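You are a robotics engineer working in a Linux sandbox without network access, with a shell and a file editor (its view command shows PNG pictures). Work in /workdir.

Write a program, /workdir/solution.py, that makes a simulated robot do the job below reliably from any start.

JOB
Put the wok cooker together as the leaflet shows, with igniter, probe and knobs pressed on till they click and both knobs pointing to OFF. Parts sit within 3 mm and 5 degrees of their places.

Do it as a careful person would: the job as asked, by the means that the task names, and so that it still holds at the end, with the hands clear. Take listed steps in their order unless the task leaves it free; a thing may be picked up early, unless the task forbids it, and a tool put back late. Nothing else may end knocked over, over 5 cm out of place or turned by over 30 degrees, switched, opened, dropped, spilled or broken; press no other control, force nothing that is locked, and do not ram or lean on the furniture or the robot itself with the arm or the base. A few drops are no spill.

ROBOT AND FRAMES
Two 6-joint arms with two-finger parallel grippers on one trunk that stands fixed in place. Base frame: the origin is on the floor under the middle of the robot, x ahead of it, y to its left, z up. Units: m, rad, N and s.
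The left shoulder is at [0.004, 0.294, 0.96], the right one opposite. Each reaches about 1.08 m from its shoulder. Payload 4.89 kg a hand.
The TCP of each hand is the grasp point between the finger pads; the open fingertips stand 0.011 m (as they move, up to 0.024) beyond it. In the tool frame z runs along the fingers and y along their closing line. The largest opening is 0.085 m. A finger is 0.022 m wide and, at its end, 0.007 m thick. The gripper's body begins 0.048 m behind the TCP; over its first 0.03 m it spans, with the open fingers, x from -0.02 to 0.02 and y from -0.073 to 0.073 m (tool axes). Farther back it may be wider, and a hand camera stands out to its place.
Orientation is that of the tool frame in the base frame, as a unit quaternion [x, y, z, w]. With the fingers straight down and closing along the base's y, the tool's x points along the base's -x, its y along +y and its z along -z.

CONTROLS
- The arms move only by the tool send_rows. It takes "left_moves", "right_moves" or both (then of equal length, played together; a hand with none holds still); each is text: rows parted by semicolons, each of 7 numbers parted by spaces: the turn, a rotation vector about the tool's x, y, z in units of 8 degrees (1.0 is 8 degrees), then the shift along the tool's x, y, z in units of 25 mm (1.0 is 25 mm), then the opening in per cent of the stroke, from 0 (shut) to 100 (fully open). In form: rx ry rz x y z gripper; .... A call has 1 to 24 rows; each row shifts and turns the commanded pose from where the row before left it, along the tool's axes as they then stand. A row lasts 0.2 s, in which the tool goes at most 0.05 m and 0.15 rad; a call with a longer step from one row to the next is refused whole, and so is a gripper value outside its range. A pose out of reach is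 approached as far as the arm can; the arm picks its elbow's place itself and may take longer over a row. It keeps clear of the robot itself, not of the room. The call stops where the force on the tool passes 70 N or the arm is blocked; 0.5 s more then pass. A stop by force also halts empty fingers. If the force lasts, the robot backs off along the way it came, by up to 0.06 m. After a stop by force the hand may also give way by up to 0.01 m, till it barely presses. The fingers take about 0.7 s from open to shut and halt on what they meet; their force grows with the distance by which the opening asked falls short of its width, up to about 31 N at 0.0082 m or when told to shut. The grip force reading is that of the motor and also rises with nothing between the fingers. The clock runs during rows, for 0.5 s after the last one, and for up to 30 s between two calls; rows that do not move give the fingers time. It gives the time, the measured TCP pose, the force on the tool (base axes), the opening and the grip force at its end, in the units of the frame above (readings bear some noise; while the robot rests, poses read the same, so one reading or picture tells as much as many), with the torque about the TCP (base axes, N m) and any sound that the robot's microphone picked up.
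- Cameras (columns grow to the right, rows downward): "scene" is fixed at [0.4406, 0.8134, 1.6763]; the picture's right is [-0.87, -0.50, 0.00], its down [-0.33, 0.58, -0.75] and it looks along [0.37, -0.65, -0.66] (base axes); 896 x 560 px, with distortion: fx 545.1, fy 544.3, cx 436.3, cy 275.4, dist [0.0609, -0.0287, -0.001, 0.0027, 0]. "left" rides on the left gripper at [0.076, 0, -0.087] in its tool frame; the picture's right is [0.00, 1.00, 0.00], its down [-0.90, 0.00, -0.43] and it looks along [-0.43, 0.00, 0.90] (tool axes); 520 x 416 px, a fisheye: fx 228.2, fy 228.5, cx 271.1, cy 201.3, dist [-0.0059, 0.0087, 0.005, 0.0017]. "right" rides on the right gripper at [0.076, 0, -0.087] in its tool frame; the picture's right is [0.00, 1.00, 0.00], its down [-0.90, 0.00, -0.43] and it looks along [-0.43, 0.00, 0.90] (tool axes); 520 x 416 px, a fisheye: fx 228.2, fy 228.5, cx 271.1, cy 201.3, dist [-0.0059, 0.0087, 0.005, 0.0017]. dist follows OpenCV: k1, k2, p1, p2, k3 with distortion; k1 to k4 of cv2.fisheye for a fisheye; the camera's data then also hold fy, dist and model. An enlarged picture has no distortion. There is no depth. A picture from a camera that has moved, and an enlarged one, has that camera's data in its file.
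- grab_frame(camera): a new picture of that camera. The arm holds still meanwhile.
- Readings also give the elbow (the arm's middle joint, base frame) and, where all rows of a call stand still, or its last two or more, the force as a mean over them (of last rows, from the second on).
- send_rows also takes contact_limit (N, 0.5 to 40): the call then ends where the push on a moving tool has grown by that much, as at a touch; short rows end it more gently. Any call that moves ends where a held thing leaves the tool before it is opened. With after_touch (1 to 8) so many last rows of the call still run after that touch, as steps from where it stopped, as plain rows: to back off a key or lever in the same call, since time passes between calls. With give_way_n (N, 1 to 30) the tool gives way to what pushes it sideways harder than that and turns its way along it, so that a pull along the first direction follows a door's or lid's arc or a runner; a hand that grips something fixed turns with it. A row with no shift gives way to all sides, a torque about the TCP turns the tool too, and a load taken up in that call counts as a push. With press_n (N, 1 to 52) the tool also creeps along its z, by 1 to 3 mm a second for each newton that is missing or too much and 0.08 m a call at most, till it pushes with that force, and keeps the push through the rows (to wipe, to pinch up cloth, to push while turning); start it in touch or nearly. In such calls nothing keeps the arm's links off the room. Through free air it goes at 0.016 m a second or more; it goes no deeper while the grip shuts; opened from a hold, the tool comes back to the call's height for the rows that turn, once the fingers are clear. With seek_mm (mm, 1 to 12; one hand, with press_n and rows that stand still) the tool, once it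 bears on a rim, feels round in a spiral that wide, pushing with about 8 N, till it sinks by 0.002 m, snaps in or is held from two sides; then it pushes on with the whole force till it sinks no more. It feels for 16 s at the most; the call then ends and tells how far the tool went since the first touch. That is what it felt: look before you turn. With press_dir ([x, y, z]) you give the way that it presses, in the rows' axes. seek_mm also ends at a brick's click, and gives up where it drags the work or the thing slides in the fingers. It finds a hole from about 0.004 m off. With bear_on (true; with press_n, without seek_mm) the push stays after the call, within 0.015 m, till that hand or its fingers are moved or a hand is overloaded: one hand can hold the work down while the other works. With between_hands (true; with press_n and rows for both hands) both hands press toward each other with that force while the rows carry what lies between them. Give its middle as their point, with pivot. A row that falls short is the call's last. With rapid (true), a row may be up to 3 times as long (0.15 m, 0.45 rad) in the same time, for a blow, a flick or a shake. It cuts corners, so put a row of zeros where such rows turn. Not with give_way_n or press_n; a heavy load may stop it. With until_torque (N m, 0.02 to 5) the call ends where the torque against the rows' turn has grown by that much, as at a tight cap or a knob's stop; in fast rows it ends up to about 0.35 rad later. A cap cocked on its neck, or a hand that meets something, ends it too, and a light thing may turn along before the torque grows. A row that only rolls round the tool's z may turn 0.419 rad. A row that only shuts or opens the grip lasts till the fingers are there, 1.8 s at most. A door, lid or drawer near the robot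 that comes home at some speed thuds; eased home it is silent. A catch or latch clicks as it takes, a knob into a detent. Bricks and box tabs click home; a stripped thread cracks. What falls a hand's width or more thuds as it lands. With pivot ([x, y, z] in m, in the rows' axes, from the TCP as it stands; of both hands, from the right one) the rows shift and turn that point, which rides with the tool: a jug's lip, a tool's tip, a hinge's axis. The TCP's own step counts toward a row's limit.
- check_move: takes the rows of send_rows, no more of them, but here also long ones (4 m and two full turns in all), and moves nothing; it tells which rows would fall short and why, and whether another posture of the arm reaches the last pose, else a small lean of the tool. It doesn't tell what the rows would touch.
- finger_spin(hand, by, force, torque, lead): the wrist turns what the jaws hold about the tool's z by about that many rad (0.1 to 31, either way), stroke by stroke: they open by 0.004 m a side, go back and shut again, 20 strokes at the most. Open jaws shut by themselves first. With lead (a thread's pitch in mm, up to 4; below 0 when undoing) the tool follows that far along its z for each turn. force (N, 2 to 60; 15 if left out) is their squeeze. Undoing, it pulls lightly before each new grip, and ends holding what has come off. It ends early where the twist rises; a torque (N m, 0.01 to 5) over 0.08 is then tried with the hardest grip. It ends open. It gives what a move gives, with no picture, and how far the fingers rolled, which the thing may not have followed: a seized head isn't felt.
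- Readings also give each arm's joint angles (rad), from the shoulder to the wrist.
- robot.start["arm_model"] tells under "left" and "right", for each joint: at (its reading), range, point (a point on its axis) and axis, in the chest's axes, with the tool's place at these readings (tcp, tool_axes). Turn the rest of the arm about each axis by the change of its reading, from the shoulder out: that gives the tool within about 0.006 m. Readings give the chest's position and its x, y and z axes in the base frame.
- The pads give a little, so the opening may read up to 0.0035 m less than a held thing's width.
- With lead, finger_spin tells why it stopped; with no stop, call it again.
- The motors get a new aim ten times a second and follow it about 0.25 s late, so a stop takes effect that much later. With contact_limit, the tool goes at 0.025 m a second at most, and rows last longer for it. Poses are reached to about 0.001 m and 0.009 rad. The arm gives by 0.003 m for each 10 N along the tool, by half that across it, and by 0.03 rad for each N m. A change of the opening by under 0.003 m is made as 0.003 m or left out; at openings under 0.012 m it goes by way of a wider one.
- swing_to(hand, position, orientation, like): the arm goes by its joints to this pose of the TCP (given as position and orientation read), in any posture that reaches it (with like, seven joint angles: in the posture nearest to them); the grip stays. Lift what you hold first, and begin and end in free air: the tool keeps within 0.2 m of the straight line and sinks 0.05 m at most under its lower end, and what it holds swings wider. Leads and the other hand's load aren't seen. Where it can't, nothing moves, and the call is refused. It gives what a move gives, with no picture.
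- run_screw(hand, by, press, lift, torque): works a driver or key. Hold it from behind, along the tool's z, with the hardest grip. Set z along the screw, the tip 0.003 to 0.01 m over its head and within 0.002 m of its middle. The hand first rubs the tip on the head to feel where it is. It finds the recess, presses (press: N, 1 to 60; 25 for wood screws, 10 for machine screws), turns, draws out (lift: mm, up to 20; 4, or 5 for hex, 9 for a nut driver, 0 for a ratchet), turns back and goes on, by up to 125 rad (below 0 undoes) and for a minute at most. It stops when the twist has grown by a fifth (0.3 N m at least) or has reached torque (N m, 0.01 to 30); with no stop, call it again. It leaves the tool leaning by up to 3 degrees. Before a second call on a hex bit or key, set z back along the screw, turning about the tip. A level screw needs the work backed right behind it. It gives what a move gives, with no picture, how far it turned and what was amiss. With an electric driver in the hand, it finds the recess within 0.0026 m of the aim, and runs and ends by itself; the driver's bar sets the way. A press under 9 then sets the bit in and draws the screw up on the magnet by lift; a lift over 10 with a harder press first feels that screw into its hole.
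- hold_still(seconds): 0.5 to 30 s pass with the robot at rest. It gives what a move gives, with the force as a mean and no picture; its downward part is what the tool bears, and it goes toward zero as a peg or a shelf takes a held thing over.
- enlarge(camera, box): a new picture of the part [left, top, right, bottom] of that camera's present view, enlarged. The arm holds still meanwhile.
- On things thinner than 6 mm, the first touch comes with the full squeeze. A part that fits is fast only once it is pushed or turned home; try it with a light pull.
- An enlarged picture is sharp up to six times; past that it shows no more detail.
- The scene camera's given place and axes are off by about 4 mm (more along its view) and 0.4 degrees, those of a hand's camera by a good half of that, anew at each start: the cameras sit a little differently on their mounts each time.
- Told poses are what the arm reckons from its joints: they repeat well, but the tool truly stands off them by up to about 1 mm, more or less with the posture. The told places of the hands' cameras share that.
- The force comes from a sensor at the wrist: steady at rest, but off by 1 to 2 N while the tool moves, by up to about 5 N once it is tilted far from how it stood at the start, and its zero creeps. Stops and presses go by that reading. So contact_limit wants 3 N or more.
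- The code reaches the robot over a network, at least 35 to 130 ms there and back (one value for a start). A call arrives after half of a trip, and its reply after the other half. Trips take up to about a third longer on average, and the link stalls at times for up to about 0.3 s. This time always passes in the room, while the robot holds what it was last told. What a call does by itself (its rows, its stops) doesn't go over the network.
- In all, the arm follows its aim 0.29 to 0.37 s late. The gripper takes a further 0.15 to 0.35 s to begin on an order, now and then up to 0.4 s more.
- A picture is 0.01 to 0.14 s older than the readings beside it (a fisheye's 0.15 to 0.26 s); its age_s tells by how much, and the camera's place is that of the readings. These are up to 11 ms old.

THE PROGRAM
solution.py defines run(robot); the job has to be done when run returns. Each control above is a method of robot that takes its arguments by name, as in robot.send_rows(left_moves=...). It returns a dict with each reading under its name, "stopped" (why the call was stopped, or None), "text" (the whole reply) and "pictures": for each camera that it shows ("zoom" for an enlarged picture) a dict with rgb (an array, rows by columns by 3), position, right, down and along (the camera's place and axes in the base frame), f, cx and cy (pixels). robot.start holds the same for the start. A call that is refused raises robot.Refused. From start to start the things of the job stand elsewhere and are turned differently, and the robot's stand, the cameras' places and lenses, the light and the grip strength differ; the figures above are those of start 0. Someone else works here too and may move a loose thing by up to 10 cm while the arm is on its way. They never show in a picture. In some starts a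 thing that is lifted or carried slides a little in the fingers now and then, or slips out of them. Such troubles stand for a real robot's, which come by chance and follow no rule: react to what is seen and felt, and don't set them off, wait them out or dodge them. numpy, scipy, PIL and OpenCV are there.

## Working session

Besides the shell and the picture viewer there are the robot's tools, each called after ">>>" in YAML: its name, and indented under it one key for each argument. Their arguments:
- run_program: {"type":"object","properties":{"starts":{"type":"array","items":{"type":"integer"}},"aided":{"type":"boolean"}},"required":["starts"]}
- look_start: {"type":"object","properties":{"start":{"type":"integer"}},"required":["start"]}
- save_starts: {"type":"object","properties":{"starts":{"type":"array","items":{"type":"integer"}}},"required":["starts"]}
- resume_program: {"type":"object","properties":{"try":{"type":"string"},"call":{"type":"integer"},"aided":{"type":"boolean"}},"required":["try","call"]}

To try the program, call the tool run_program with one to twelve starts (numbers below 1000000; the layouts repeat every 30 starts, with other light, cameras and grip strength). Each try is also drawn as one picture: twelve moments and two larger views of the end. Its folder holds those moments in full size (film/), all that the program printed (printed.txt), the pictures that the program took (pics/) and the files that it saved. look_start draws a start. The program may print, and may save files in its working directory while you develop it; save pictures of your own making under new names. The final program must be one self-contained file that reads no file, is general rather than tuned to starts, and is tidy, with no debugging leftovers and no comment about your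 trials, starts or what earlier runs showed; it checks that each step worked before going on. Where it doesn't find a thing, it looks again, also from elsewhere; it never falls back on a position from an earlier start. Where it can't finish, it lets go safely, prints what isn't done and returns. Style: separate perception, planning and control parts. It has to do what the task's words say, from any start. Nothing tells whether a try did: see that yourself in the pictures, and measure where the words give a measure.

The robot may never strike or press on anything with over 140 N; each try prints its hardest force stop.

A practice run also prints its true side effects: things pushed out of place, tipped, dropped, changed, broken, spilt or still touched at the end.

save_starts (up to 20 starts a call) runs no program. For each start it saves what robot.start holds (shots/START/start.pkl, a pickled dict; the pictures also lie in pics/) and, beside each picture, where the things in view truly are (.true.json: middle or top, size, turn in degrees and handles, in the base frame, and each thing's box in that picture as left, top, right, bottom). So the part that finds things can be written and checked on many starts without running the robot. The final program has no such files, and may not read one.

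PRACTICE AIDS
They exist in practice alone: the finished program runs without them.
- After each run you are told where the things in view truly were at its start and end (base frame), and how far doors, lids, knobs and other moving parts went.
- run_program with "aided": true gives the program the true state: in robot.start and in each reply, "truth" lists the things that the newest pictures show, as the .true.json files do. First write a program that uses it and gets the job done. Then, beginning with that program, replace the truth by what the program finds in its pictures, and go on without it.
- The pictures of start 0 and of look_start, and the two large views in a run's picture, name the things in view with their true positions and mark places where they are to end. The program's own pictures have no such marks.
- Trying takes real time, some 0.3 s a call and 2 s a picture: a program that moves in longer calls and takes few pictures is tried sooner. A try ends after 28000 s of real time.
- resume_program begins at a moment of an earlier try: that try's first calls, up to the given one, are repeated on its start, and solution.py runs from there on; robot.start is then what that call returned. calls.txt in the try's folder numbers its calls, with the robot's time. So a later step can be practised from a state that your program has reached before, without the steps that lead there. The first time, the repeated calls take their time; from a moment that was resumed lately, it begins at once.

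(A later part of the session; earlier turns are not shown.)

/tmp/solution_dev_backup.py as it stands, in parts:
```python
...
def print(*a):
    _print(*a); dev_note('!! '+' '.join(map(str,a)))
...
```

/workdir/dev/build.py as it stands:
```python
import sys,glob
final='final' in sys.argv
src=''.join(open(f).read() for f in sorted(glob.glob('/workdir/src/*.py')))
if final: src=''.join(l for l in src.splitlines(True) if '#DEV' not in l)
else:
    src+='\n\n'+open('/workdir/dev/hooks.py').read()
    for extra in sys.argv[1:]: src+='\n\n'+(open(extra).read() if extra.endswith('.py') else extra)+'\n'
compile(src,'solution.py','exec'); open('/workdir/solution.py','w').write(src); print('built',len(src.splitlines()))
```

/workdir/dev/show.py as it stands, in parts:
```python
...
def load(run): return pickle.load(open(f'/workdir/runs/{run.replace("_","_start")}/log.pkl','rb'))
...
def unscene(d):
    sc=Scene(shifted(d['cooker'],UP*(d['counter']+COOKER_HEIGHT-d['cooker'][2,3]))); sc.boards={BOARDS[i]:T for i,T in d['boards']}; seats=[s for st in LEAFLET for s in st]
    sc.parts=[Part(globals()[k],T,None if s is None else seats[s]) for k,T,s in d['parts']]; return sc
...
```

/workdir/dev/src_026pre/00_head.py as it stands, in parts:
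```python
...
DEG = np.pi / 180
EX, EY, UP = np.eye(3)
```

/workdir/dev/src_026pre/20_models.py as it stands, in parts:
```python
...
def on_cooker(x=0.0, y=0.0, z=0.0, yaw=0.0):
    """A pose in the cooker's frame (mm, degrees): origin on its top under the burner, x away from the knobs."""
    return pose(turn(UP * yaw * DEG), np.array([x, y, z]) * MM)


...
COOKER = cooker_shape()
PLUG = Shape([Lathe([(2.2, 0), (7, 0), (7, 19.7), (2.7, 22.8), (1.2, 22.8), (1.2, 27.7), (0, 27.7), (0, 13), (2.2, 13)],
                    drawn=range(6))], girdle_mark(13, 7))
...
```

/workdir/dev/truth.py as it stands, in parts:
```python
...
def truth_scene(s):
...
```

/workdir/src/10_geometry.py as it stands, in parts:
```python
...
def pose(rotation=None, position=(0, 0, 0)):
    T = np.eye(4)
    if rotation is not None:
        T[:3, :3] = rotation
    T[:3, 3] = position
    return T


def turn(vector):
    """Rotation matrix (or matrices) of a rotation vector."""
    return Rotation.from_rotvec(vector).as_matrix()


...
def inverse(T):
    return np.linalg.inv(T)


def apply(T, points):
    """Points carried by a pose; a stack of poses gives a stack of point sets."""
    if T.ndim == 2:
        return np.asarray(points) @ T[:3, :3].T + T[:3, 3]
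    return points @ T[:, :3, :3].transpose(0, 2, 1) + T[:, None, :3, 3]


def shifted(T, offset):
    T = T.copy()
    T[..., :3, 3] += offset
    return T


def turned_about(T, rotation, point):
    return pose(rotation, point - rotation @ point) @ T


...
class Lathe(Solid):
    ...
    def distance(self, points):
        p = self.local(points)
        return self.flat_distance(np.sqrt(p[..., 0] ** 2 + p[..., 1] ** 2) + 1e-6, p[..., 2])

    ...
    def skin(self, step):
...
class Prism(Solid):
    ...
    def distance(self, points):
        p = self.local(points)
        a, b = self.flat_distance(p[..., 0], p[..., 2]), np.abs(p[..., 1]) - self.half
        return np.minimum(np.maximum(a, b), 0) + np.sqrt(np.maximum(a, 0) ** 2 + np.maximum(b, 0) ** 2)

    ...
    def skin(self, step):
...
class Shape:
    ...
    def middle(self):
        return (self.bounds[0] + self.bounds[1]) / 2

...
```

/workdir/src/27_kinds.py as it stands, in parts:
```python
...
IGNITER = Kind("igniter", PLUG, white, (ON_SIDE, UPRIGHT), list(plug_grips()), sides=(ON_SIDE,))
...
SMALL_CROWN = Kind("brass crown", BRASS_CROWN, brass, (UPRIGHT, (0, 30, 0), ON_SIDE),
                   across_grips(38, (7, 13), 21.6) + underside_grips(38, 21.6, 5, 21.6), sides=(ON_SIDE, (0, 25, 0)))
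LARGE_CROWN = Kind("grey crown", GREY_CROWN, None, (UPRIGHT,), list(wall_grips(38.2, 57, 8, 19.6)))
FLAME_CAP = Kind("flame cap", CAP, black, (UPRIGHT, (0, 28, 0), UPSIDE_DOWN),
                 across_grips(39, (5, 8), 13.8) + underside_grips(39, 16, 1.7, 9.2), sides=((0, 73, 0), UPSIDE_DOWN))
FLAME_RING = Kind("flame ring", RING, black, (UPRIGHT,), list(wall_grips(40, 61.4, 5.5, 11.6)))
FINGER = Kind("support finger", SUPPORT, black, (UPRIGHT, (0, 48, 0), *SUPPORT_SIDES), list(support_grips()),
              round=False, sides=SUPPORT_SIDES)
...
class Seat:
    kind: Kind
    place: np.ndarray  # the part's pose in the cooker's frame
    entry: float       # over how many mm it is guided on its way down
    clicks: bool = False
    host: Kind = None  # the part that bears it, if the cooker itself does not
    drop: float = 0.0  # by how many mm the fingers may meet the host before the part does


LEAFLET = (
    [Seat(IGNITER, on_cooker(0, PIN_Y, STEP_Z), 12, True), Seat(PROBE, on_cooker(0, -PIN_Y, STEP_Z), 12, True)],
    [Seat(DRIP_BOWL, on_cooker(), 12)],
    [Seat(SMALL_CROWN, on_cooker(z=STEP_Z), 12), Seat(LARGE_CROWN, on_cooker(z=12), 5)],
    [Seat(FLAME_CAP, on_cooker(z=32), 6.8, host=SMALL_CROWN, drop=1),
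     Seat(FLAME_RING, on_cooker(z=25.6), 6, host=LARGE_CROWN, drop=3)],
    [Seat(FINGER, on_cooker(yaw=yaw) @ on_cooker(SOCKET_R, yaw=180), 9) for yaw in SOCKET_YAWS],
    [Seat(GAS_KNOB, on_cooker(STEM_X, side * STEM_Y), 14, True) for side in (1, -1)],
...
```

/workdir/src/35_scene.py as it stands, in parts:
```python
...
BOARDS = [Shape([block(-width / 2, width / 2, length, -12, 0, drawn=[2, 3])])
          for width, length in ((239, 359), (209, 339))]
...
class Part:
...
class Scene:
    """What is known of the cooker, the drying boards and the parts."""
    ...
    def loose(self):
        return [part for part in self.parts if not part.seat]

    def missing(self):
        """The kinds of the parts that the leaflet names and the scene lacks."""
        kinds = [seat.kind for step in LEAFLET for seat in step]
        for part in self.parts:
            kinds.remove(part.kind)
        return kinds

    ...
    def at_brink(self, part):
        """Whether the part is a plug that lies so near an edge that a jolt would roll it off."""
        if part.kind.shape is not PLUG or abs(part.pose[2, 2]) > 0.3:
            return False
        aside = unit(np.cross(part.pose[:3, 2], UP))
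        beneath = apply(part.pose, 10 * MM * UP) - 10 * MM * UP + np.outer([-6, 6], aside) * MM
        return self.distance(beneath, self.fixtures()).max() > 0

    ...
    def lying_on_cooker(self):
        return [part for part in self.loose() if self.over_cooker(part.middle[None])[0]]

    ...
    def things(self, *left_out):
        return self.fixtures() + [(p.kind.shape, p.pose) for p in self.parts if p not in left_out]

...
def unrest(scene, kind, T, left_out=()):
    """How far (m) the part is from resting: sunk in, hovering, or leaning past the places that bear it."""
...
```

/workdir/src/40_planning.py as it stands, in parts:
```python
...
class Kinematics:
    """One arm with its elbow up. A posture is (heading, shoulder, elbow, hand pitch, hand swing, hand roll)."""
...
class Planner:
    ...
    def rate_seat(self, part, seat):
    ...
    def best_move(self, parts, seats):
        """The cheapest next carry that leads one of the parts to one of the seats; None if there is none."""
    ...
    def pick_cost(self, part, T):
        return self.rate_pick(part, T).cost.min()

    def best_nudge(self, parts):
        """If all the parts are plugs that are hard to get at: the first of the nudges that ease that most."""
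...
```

```bash
cd /workdir; python3 - <<'E'
def sub(path, a, b, n=1):
    path='src/'+path
    s=open(path).read(); assert s.count(a)==n,(path,a,s.count(a)); open(path,'w').write(s.replace(a,b))
K='27_kinds.py'
sub(K,'''    host: Kind = None  # the part that bears it, if the cooker itself does not
    drop: float = 0.0  # by how many mm the fingers may meet the host before the part does
''','''    drop: float = 0.0  # by how many mm it may still be above its place when the fingers meet the part beneath
''')
sub(K,'''    [Seat(FLAME_CAP, on_cooker(z=32), 6.8, host=SMALL_CROWN, drop=1),
     Seat(FLAME_RING, on_cooker(z=25.6), 6, host=LARGE_CROWN, drop=3)],
''','''    [Seat(FLAME_CAP, on_cooker(z=32), 6.8, drop=1), Seat(FLAME_RING, on_cooker(z=25.6), 6, drop=3)],
''')
E
python3 dev/build.py; cat dev/truth.py; head -20 dev/t_held.py; ls shots | head -50; grep -c . dev/*.py | head -60
```

```text
built 2620
def kind_of(name):
    for k,v in {'igniter':IGNITER,'probe':PROBE,'bowl':DRIP_BOWL,'brass':SMALL_CROWN,'grey':LARGE_CROWN,'cap':FLAME_CAP,'flame ring':FLAME_RING,'support':FINGER,'knob':GAS_KNOB}.items():
        if k in name: return v
def truth_things(s):
    T={}
    for f in glob.glob(f'/workdir/shots/{s}/pics/*.true.json'):
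        for t in json.load(open(f))['things']: T[(t['name'],tuple(t.get('centre',())))]=t
    return list(T.values())
def truth_scene(s):
    tr=truth_things(s); b=[t for t in tr if 'body' in t['name']][0]
    R=turn(UP*(b['yaw']+90)*DEG); sc=Scene(pose(R,np.array([*b['centre'][:2],0.962])+R@EX*0.0168))
    for t in tr:
        if 'board' in t['name']:
            sc.boards[BOARDS[0 if 'large' in t['name'] else 1]]=pose(turn(UP*(t['yaw']+(90 if t['size'][0]>t['size'][1] else 0))*DEG),[*t['centre'][:2],0.912])
    for t in tr:
        k=kind_of(t['name'])
        if not k: continue
        yaw=t['yaw']+(180 if k is FINGER else 90 if k is GAS_KNOB else 0); R=turn(UP*yaw*DEG); c=np.array(t['centre'])
        if t['tilt']>3:
            best=None
            for a in range(0,360,10):
                ax=turn(UP*a*DEG)@EX
                if k.shape is PLUG: Q=R@turn(EY*90*DEG)
                else: Q=turn(ax*t['tilt']*DEG)@R
                P=pose(Q,c-Q@k.shape.middle); g=sc.distance(apply(P,k.shape.skin(.004)),sc.fixtures()); u=abs(g.min())+unrest(sc,k,P)
                if best is None or u<best[0]: best=(u,P)
            P=best[1]
        else: P=pose(R,c-R@k.shape.middle)
        sc.parts.append(Part(k,P))
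    return sc,tr
__name__='x'; exec(open('/workdir/dev/show.py').read())
import collections
KN={k.name:k for k in (IGNITER,PROBE,DRIP_BOWL,SMALL_CROWN,LARGE_CROWN,FLAME_CAP,FLAME_RING,FINGER,GAS_KNOB)}
def entries(runs,prefix):
    for r in runs:
        for f in sorted(glob.glob(f'/workdir/runs/{r}*/log.pkl')):
            L=pickle.load(open(f,'rb')); tag=f.split('/')[-2].replace('start','')[1:]
            for i,l in enumerate(L):
                if l[0]=='fit' and l[1].startswith(prefix): yield tag,i,l,L
def truth_of(l,c):
    if not l[7]: return None
    t=min((t for t in l[7] if 'centre' in t and 'body' not in t['name'] and l[1].split()[-1] in t['name']),key=lambda t:np.linalg.norm(t['centre']-c),default=None)
    return t
0
1
10
11
12
13
14
15
16
17
18
19
2
20
21
22
23
24
25
26
27
28
29
3
4
5
6
7
8
9
dev/base0.py:68
dev/build.py:8
dev/dims.py:38
dev/env.py:27
dev/fit_body.py:19
dev/fit_body2.py:21
dev/hooks.py:58
dev/inject.py:7
dev/inject2.py:36
dev/joint.py:63
dev/lg.py:15
dev/mk_scenes.py:15
dev/mock.py:55
dev/mont.py:15
dev/presses.py:21
dev/show.py:26
dev/stats.py:10
dev/survey_script.py:110
dev/t_ck.py:10
dev/t_ck2.py:12
dev/t_ckstat.py:10
dev/t_detect.py:30
dev/t_diag.py:35
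dev/t_dir.py:15
dev/t_follow.py:11
dev/t_held.py:13
dev/t_held2.py:20
dev/t_held3.py:14
dev/t_held4.py:14
dev/t_heldstat.py:10
dev/t_ign.py:9
dev/t_insp.py:16
dev/t_kn.py:7
dev/t_kn2.py:28
dev/t_kn3.py:12
dev/t_knob.py:7
dev/t_outl.py:19
dev/t_over.py:28
dev/t_pin.py:12
dev/t_plan.py:18
dev/t_plan2.py:23
dev/t_press.py:14
dev/t_refind.py:37
dev/t_slide.py:13
dev/t_sock.py:9
dev/t_sock2.py:15
dev/t_spig.py:20
dev/t_sup.py:14
dev/t_survey.py:34
dev/t_top.py:6
dev/t_touch.py:15
dev/top.py:16
dev/truth.py:30
```

```bash
cd /workdir; cat > dev/t_lay.py <<'E'
exec(open('/workdir/dev/t_held.py').read())
import os,json; exec(open('/workdir/dev/truth.py').read())
for s in range(30):
    sc,tr=truth_scene(s)
    y=lambda T:np.degrees(np.arctan2(T[1,0],T[0,0]))
    out=f"{s:2d} ck {sc.cooker[:2,3].round(3)} {y(sc.cooker):.0f} "
    for i,b in enumerate(BOARDS):
        if b in sc.boards: out+=f"b{i} {(sc.boards[b][:2,3]-sc.cooker[:2,3]).round(2)} {(y(sc.boards[b])+90)%180-90:.0f} "
    out+=f"n{len(sc.parts)} "+' '.join(f"{p.kind.name[-4:]}t{np.degrees(np.arccos(min(1,p.pose[2,2]))):.0f}z{p.middle[2]-.9:.3f}" for p in sc.parts if (p.pose[2,2]<.99 and p.kind.shape is not PLUG) or (p.kind.shape is PLUG and abs(p.middle[2]-.919)>.003))
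    print(out)
E
python3 dev/t_lay.py
```

```text
 0 ck [0.862 0.038] -1 b1 [-0.11 -0.32] 0 n13 
 1 ck [0.732 0.135] 0 b0 [-0.1   0.33] 2 b1 [-0.12 -0.33] 3 n13 rownt26z0.018 knobt30z0.020
 2 ck [0.732 0.035] 0 b0 [-0.1   0.33] 2 b1 [-0.13 -0.32] 0 n13 itert90z0.007
 3 ck [0.832 0.035] 0 b1 [-0.13 -0.32] 0 n13 
 4 ck [0.782 0.035] 0 b1 [-0.13 -0.32] 0 n13 rownt12z0.022 itert90z0.007
 5 ck [0.761 0.031] -1 b0 [-0.09  0.33] 0 b1 [-0.1  -0.32] -1 n13  capt38z0.013 robet90z0.007
 6 ck [0.832 0.185] 0 b1 [-0.13 -0.32] 0 n13  capt38z0.013 ngert90z0.010 itert90z0.007 robet90z0.007
 7 ck [0.832 0.185] 0 b1 [-0.14 -0.31] 0 n13 ngert47z0.021
 8 ck [0.914 0.233] -1 n13 
 9 ck [0.832 0.135] 0 b1 [-0.13 -0.32] 0 n13 rownt28z0.018
10 ck [0.882 0.085] 0 b1 [-0.13 -0.32] 0 n13 ngert95z0.009 ngert45z0.022
11 ck [0.761 0.182] -177 n13 rownt32z0.019 ngert95z0.009 knobt28z0.019
12 ck [0.782 0.185] 0 n13 knobt30z0.020
13 ck [0.732 0.085] 0 b1 [-0.13 -0.32] 0 n13 rownt34z0.019 ngert95z0.009 ngert93z0.012
14 ck [0.782 0.135] 0 b1 [-0.13 -0.32] 0 n13 ngert92z0.011 knobt29z0.020
15 ck [0.782 0.235] 0 n13 knobt33z0.020
16 ck [0.782 0.085] 0 b1 [-0.13 -0.32] 0 n13 itert90z0.007 knobt36z0.021
17 ck [0.732 0.185] 0 b1 [-0.13 -0.32] 0 n13 itert90z0.007 knobt30z0.020
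18 ck [0.882 0.035] 0 b1 [-0.13 -0.32] 0 n13 ngert95z0.009
19 ck [0.932 0.085] 0 b1 [-0.14 -0.33] -1 n13 
20 ck [0.932 0.085] 0 b1 [-0.13 -0.32] 0 n13 ngert44z0.022
21 ck [0.882 0.235] 0 b1 [-0.13 -0.32] 0 n13 
22 ck [0.776 0.182] -3 b0 [-0.11  0.33] 0 n13 robet90z0.007
23 ck [0.846 0.083] 0 n13 
24 ck [0.782 0.135] 0 b0 [-0.08  0.33] 0 b1 [-0.13 -0.32] 0 n13 itert90z0.007 knobt29z0.020
25 ck [0.832 0.085] 0 b0 [-0.11  0.33] 0 b1 [-0.13 -0.32] 0 n13 ngert44z0.022
26 ck [0.732 0.085] 0 b0 [-0.1   0.33] 3 b1 [-0.13 -0.32] 0 n13 rownt34z0.019
27 ck [0.675 0.088] -179 b1 [-0.02 -0.32] 0 n13 ngert90z0.010 knobt32z0.020
28 ck [0.732 0.185] 0 b0 [-0.11  0.33] 0 b1 [-0.13 -0.32] -2 n13 
29 ck [0.732 0.135] 0 b0 [-0.12  0.34] -1 b1 [-0.13 -0.32] 0 n13 
```

```bash
cd /workdir; cat > dev/t_lay2.py <<'E'
exec(open('/workdir/dev/t_held.py').read())
import os,json; exec(open('/workdir/dev/truth.py').read())
seen={}
for f in sorted(glob.glob('/workdir/runs/0[12]*/log.pkl'))[::-1]:
    import re
    n=int(re.search(r'start(\d+)',f).group(1)); s=n%30
    if s in seen: continue
    try: L=pickle.load(open(f,'rb'))
    except Exception: continue
    fs=[l for l in L if l[0]=='fit' and l[1].startswith('pick')]
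    if not fs: continue
    d=fs[0][6]
    if len(d['parts'])<13 or len(d['boards'])<2 or any(x[2] is not None for x in d['parts']): continue
    seen[s]=d; pickle.dump(d,open(f'/workdir/dev/scenes/{s}.pkl','wb'))
y=lambda T:np.degrees(np.arctan2(T[1,0],T[0,0]))
for s in sorted(seen):
    sc=unscene(seen[s])
    out=f"{s:2d} ck {sc.cooker[:2,3].round(3)} {y(sc.cooker):.0f} "
    for i,b in enumerate(BOARDS):
        if b in sc.boards: out+=f"b{i} {(sc.boards[b][:2,3]-sc.cooker[:2,3]).round(2)} {(y(sc.boards[b])+90)%180-90:.0f} "
    out+=f"n{len(sc.parts)} "+' '.join(f"{p.kind.name[-4:]}t{np.degrees(np.arccos(min(1,p.pose[2,2]))):.0f}z{p.middle[2]-.9:.3f}" for p in sc.parts if (p.pose[2,2]<.99 and p.kind.shape is not PLUG) or (p.kind.shape is PLUG and abs(p.middle[2]-.919)>.003))
    print(out)
E
time python3 dev/t_lay2.py; ls runs | head -5
```

```text
 0 ck [0.861 0.037] -1 b0 [-0.09  0.33] 0 b1 [-0.11 -0.32] 0 n13 
 1 ck [0.731 0.134] -0 b0 [-0.1   0.33] 2 b1 [-0.12 -0.33] 3 n13 knobt29z0.018 rownt26z0.016
 2 ck [0.73  0.034] -0 b0 [-0.1   0.33] 2 b1 [-0.13 -0.32] 0 n13 itert90z0.007
 3 ck [0.831 0.035] -0 b0 [-0.11  0.32] 0 b1 [-0.13 -0.32] -0 n13 
 4 ck [0.781 0.034] -0 b0 [-0.11  0.33] 0 b1 [-0.13 -0.32] 0 n13 rownt12z0.021 itert90z0.008
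 5 ck [0.761 0.03 ] -1 b0 [-0.09  0.33] -0 b1 [-0.1  -0.32] -1 n13  capt37z0.012 robet90z0.007
 6 ck [0.832 0.184] 0 b0 [-0.09  0.33] 2 b1 [-0.13 -0.32] 0 n13 ngert89z0.009  capt39z0.011 robet90z0.007 itert90z0.006
 7 ck [0.832 0.186] 0 b0 [-0.11  0.33] 0 b1 [-0.14 -0.31] -0 n13 ngert47z0.020
 8 ck [0.912 0.234] -1 b0 [-0.06  0.33] -3 b1 [-0.11 -0.32] 0 n13 
 9 ck [0.831 0.134] 0 b0 [-0.11  0.33] -0 b1 [-0.13 -0.32] 0 n13 rownt29z0.019
10 ck [0.881 0.084] -0 b0 [-0.11  0.33] -1 b1 [-0.13 -0.32] -0 n13 ngert94z0.008 ngert45z0.021
11 ck [0.762 0.183] -177 b0 [-0.04  0.33] -0 b1 [-0.06 -0.32] -0 n13 knobt30z0.019 ngert94z0.008 rownt32z0.018
12 ck [0.782 0.184] 0 b0 [-0.11  0.33] 0 b1 [-0.13 -0.32] -0 n13 knobt37z0.016
13 ck [0.732 0.085] 0 b0 [-0.07  0.33] 1 b1 [-0.13 -0.32] 0 n13 ngert91z0.011 ngert94z0.008 rownt34z0.018
14 ck [0.78  0.135] -0 b0 [-0.11  0.33] -0 b1 [-0.13 -0.32] -0 n13 knobt29z0.018 ngert93z0.010
15 ck [0.781 0.234] -0 b0 [-0.11  0.33] -0 b1 [-0.12 -0.33] -4 n13 knobt32z0.019
16 ck [0.78  0.085] -0 b0 [-0.1   0.33] -1 b1 [-0.12 -0.32] 0 n13 knobt36z0.019 itert90z0.007
17 ck [0.732 0.185] 0 b0 [-0.11  0.33] 0 b1 [-0.13 -0.32] 0 n13 knobt30z0.019 itert90z0.006
18 ck [0.88  0.035] -0 b0 [-0.1   0.33] -1 b1 [-0.13 -0.32] 0 n13 ngert95z0.008
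19 ck [0.931 0.085] 0 b0 [-0.11  0.33] -1 b1 [-0.14 -0.33] -0 n13 
20 ck [0.931 0.085] -0 b0 [-0.12  0.33] -0 b1 [-0.13 -0.32] -0 n13 ngert44z0.022
21 ck [0.882 0.236] 0 b0 [-0.11  0.33] 1 b1 [-0.13 -0.32] 0 n13 
22 ck [0.775 0.182] -3 b0 [-0.11  0.33] -0 b1 [-0.13 -0.32] -1 n13 robet90z0.007
23 ck [0.847 0.083] 0 b0 [-0.07  0.33] -1 b1 [-0.09 -0.32] 0 n13 
24 ck [0.781 0.135] 0 b0 [-0.08  0.33] -0 b1 [-0.13 -0.32] 0 n13 knobt29z0.020 itert90z0.008
25 ck [0.83  0.084] -0 b0 [-0.11  0.33] 0 b1 [-0.12 -0.32] 0 n13 ngert44z0.021
26 ck [0.731 0.084] 0 b0 [-0.1   0.33] 3 b1 [-0.13 -0.32] 0 n13 rownt33z0.019
27 ck [0.675 0.088] -180 b0 [-0.02  0.33] -1 b1 [-0.02 -0.32] 0 n13 knobt31z0.019 ngert88z0.008
28 ck [0.733 0.185] 0 b0 [-0.11  0.33] 0 b1 [-0.13 -0.32] -2 n13 
29 ck [0.731 0.135] -0 b0 [-0.12  0.33] -1 b1 [-0.13 -0.32] -0 n13 
003_start0
004_start0
005_start0
006_start0
007_start10
real	0m2.590s
user	0m0.984s
sys	0m0.625s
```

```bash
cd /workdir; cat > dev/t_mc.py <<'E'
exec(open('/workdir/dev/t_held.py').read())
import os,json; exec(open('/workdir/dev/truth.py').read())
D={s:pickle.load(open(f'/workdir/dev/scenes/{s}.pkl','rb')) for s in range(30)}
def synth(seed):
    r=np.random.default_rng(seed)
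    while True:
        base=unscene(D[int(r.integers(30))]); flip=r.random()<.2
        mid=np.array([r.uniform(.70,.92),r.uniform(.03,.24),.962])
        R=turn(UP*(180*flip+r.uniform(-3,3))*DEG)
        if flip: mid[0]=r.uniform(.68,.85)
        sc=Scene(pose(R,mid-R@(COOKER.middle*[1,1,0])))
        ok=True
        for i,b in enumerate(BOARDS):
            src=unscene(D[int(r.integers(30))]); B=src.boards[b]
            off=B[:3,3]-src.middle; off[2]=0
            N=B.copy(); N[:2,3]=(sc.middle+off)[:2]; N[2,3]=.912
            sc.boards[b]=N
            for p in src.parts:
                if (p.middle[1]>src.middle[1])==(i==0):
                    sc.parts.append(Part(p.kind,N@inverse(B)@p.pose))
        if len(sc.parts)!=13 or sc.missing(): continue
        def gap(p): 
            return sc.distance(apply(p.pose,p.kind.shape.skin(.004)),[t for t in sc.things(p) if t[0] not in BOARDS])
        def clear(p):
            pts=apply(p.pose,p.kind.shape.skin(.004)); return min(s.distance(apply(inverse(T),pts)).min() for s,T in sc.things(p) if s not in BOARDS)
        if min(COOKER.distance(apply(inverse(sc.cooker)@p.pose,p.kind.shape.skin(.004))).min() for p in sc.parts)<-.001: continue
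        for p in sc.parts:
            flat=p.pose[2,2]>.995 or p.kind.shape is PLUG and abs(p.middle[2]-.919)<.003
            if flat and (not p.kind.round or p.kind.shape is PLUG):
                old=p.pose
                p.pose=turned_about(old,turn(UP*r.uniform(0,6.283)),p.middle)
                if clear(p)<.002 or unrest(sc,p.kind,p.pose,[p])>0.0005: p.pose=old
        return sc
def plan(sc):
    pl=Planner(sc,{k:Kinematics(k,[0,0,.96]) for k in('left','right')}); out=[]
    for step in LEAFLET:
        for _ in range(16):
            seats=sorted([x for x in step if not any(p.seat is x for p in sc.parts)],key=lambda x:-(sc.cooker@x.place)[0,3])
            if not seats: break
            parts=[p for p in sc.loose() if any(p.kind is x.kind for x in seats)]
            urgent=[p for p in parts if sc.at_brink(p) or p in sc.lying_on_cooker()]
            n=m=None
            for choice in filter(None,(urgent,parts)):
                n=pl.best_nudge(choice)
                if n: break
                m=seats[0].kind is FINGER and pl.best_move(choice,seats[:1]) or pl.best_move(choice,seats)
                if m: break
            if n: out.append(f'NUDGE({n.part.kind.name[-5:]} {(n.shift*1000).round()} c{n.cost:.1f})'); n.part.pose=shifted(n.part.pose,n.shift); continue
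            if m is None:
                out.append('!!NONE '+','.join(f'{p.kind.name[-6:]} t{np.degrees(np.arccos(p.pose[2,2])):.0f} {p.middle.round(2)} pick{pl.pick_cost(p,p.pose):.1f} seat{min(pl.rate_seat(p,x).cost.min() for x in seats if x.kind is p.kind):.1f}' for p in parts))
                for p in parts: x=[x for x in seats if x.kind is p.kind][0]; seats.remove(x); p.seat=x; p.pose=sc.cooker@x.place
                break
            if m.cost>4.5 or not m.seat: out.append(f"{m.part.kind.name.split()[-1][:4]}{'' if m.seat else '>'} {m.cost:.1f}")
            m.part.pose,m.part.seat=m.target,m.seat
        else: out.append('!!LOOP')
    return out
if 't_mc.py' in sys.argv[0]:
  for s in (range(int(sys.argv[1]),int(sys.argv[2])) if len(sys.argv)==3 else map(int,sys.argv[1].split(','))):
    t0=time.time(); sc=synth(s); head=f"{s} {sc.middle[:2].round(2)} {'F' if sc.cooker[0,0]<0 else ''}"
    print(head,' | '.join(plan(sc)),f'{time.time()-t0:.0f}s',flush=True)
E
export OMP_NUM_THREADS=1 OPENBLAS_NUM_THREADS=1; (python3 dev/t_mc.py 0 150 > /tmp/mc_a.txt 2>&1 &) ; (python3 dev/t_mc.py 150 300 > /tmp/mc_b.txt 2>&1 &) ; sleep 240; cat /tmp/mc_a.txt /tmp/mc_b.txt | cut -c1-220
```

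```text
0 [0.71 0.03]  igni> 4.2 7s
1 [0.73 0.23]   4s
2 [0.88 0.05]  fing> 3.7 7s
3 [0.88 0.15]   3s
4 [0.91 0.05]  igni> 3.7 | fing> 3.7 8s
5 [0.81 0.09]   3s
6 [0.78 0.11]  fing> 2.1 4s
7 [0.87 0.08]  igni> 3.7 | prob> 3.7 | fing> 3.4 12s
8 [0.77 0.2 ]   5s
9 [0.83 0.19]  fing> 6.2 9s
10 [0.88 0.06]  igni> 3.7 | prob> 4.3 7s
11 [0.83 0.04]   4s
12 [0.74 0.07]  fing> 4.0 9s
13 [0.88 0.08]   4s
14 [0.85 0.21]   3s
15 [0.78 0.04]   3s
16 [0.72 0.1 ]  fing> 3.8 | fing> 4.7 14s
17 [0.75 0.11] F fing> 5.0 8s
18 [0.76 0.05]   4s
19 [0.76 0.04]   3s
20 [0.73 0.14]   4s
21 [0.86 0.05]  fing> 4.0 8s
22 [0.85 0.17] F knob> 2.5 5s
23 [0.73 0.05]   4s
24 [0.83 0.14]   3s
25 [0.73 0.08]  fing> 4.8 7s
26 [0.71 0.18]  prob> 3.7 4s
27 [0.73 0.1 ]   3s
28 [0.87 0.04]   3s
29 [0.81 0.09]  igni> 3.7 | fing> 2.9 | fing> 6.9 | fing> 3.7 17s
30 [0.72 0.15]   4s
31 [0.69 0.13] F  3s
32 [0.78 0.1 ]  NUDGE(niter [-75.  -0.  -0.] c0.4) | igni> 4.4 13s
33 [0.9  0.08]  igni> 4.0 5s
34 [0.75 0.17]   4s
35 [0.91 0.23]  fing> 2.1 5s
36 [0.9  0.11]  igni> 3.6 | fing> 4.0 | fing> 4.1 | fing> 6.2 23s
37 [0.72 0.18]   3s
38 [0.86 0.16]  prob> 4.3 | igni> 3.5 6s
150 [0.87 0.1 ]   3s
151 [0.86 0.17]  prob> 4.4 | fing> 2.8 7s
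152 [0.71 0.14]  NUDGE(probe [-7.  4.  0.] c0.0) | igni> 4.2 11s
153 [0.72 0.21]  prob> 4.2 5s
154 [0.74 0.07]   3s
155 [0.78 0.17]   3s
156 [0.81 0.05] F NUDGE(niter [-75.  -0.  -0.] c1.0) | igni> 4.5 15s
157 [0.79 0.07]  fing> 6.8 | fing> 3.7 12s
158 [0.83 0.15]   3s
159 [0.78 0.09]  fing> 4.3 6s
160 [0.78 0.16]  fing> 2.3 | fing> 2.1 7s
161 [0.75 0.08]  prob> 3.6 | fing> 3.8 | fing> 4.8 16s
162 [0.84 0.2 ]   2s
163 [0.77 0.2 ] F  3s
164 [0.78 0.06]  fing> 6.8 | fing> 3.7 11s
165 [0.87 0.23]  prob> 3.9 | igni> 4.3 | fing> 2.7 | fing> 7.8 12s
166 [0.79 0.08] F fing> 5.1 | knob> 2.2 7s
167 [0.83 0.06]  prob> 3.7 | fing> 2.1 5s
168 [0.74 0.2 ] F  3s
169 [0.8  0.18]   2s
170 [0.89 0.23]  igni> 3.7 | knob> 2.2 7s
171 [0.82 0.09]  prob> 3.6 | fing> 2.2 5s
172 [0.83 0.09]   3s
173 [0.76 0.13]   3s
174 [0.9  0.12]  fing> 3.8 | fing> 2.1 9s
175 [0.72 0.04]   3s
176 [0.74 0.21] F fing> 3.8 | fing> 4.8 12s
177 [0.83 0.14]  prob> 4.2 | fing> 2.1 6s
178 [0.78 0.19] F fing> 6.9 | fing> 3.7 10s
179 [0.91 0.06]  fing> 3.9 | fing> 6.2 21s
180 [0.82 0.07]   3s
181 [0.8  0.16]   2s
182 [0.8  0.09]  NUDGE(niter [-75.  -0.  -0.] c0.4) | igni> 4.3 15s
```

```bash
sleep 570; cat /tmp/mc_a.txt /tmp/mc_b.txt | wc -l; grep -h '!!' /tmp/mc_a.txt /tmp/mc_b.txt | cut -c1-260; grep -h -i 'error\|Traceback' /tmp/mc_?.txt
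```

```text
300
295 [0.73 0.22] F !!NONE gniter t90 [0.62 0.36 0.91] pickinf seat0.0 | fing> 5.0 12s
```

```bash
cd /workdir; export OMP_NUM_THREADS=1 OPENBLAS_NUM_THREADS=1; (python3 dev/t_mc.py 300 700 > /tmp/mc_c.txt 2>&1 &); cat dev/top.py; cat > /tmp/a.py <<'E'
import sys; sys.argv=['x']
exec(open('/workdir/dev/t_mc.py').read())
sc=synth(295)
p=[p for p in sc.parts if p.kind is IGNITER][0]
print(p.pose.round(3), sc.cooker.round(3), [T[:3,3] for T in sc.boards.values()], sc.front)
pts=apply(p.pose,PLUG.skin(.002))
for s,T in sc.things(p): print(round(s.distance(apply(inverse(T),pts)).min()*1000,1),end=' ')
E
python3 /tmp/a.py
```

```text
"""top.py layout... : top-down plot of detected scenes"""
exec(open('/workdir/dev/t_plan2.py').read())
def topview(sc,extra=(),S=1100):
    im=np.full((int(.62*S),int(1.3*S),3),255,np.uint8); m=sc.middle
    def px(P): return np.c_[(0.65-(P[:,1]-m[1]))*S,(0.3-(P[:,0]-m[0]))*S].astype(int)
    for sh,T in sc.things():
        P=apply(T,sh.skin(.003)); P=P[np.argsort(P[:,2])]
        for u,z in zip(px(P),P[:,2]):
            c=cv2.applyColorMap(np.uint8([[np.clip((z-.895)/.09*255,0,255)]]),cv2.COLORMAP_JET)[0,0]
            cv2.circle(im,tuple(u),2,tuple(map(int,c)),-1)
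    for P in extra:
        for u in px(P): cv2.circle(im,tuple(u),2,(0,0,0),-1)
    cv2.putText(im,str(m.round(3)),(10,25),0,.7,(0,0,0),2)
    return im
if 'top' in sys.argv[0]:
    cv2.imwrite('/tmp/m.png',cv2.resize(np.vstack([topview(scene_of(int(a))[0]) for a in sys.argv[1:]]),None,fx=.8,fy=.8,interpolation=cv2.INTER_AREA))
[[ 0.024  0.065  0.998  0.608]
 [ 0.326  0.943 -0.07   0.357]
 [-0.945  0.327  0.001  0.908]
 [ 0.     0.     0.     1.   ]] [[-1.    -0.031  0.     0.706]
 [ 0.031 -1.     0.     0.221]
 [ 0.     0.     1.     0.962]
 [ 0.     0.     0.     1.   ]] [array([0.65138574, 0.54851127, 0.912     ]), array([ 0.63673643, -0.09938129,  0.912     ])] 0.5316343485688405
1.0 4.9 278.7 81.4 150.5 175.3 115.6 408.7 460.0 434.5 542.1 465.6 567.3 339.5 268.5 
```

```bash
cd /workdir; python3 dev/build.py final; rm -rf dev/src_026; cp -r src dev/src_026; md5sum solution.py; tail -22 solution.py
```

```text
built 2537
9fff58e012deb50437d9b7681e0254a9  solution.py
                elif self.approve(step):
                    return True
            except FAULTS as trouble:
                print(f"Trouble: {trouble}.")
                cooker_in_doubt = True
        return False

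    def run(self):
        done = False
        try:
            self.get_bearings()
            done = all(self.complete(step) for step in LEAFLET + LEAFLET[-3:-1])  # the hand may have upset the last two
            if self.rig.active:
                self.rig.park(self.rig.active)
        except FAULTS as trouble:
            print(f"Trouble: {trouble}.")
        undone = [seat.kind.name for step in LEAFLET for seat in (self.open_seats(step) if self.scene else step)]
        print("The cooker is assembled." if done else f"Not done: {', '.join(undone) or 'the last check'}.")


def run(robot):
    Job(robot).run()
```

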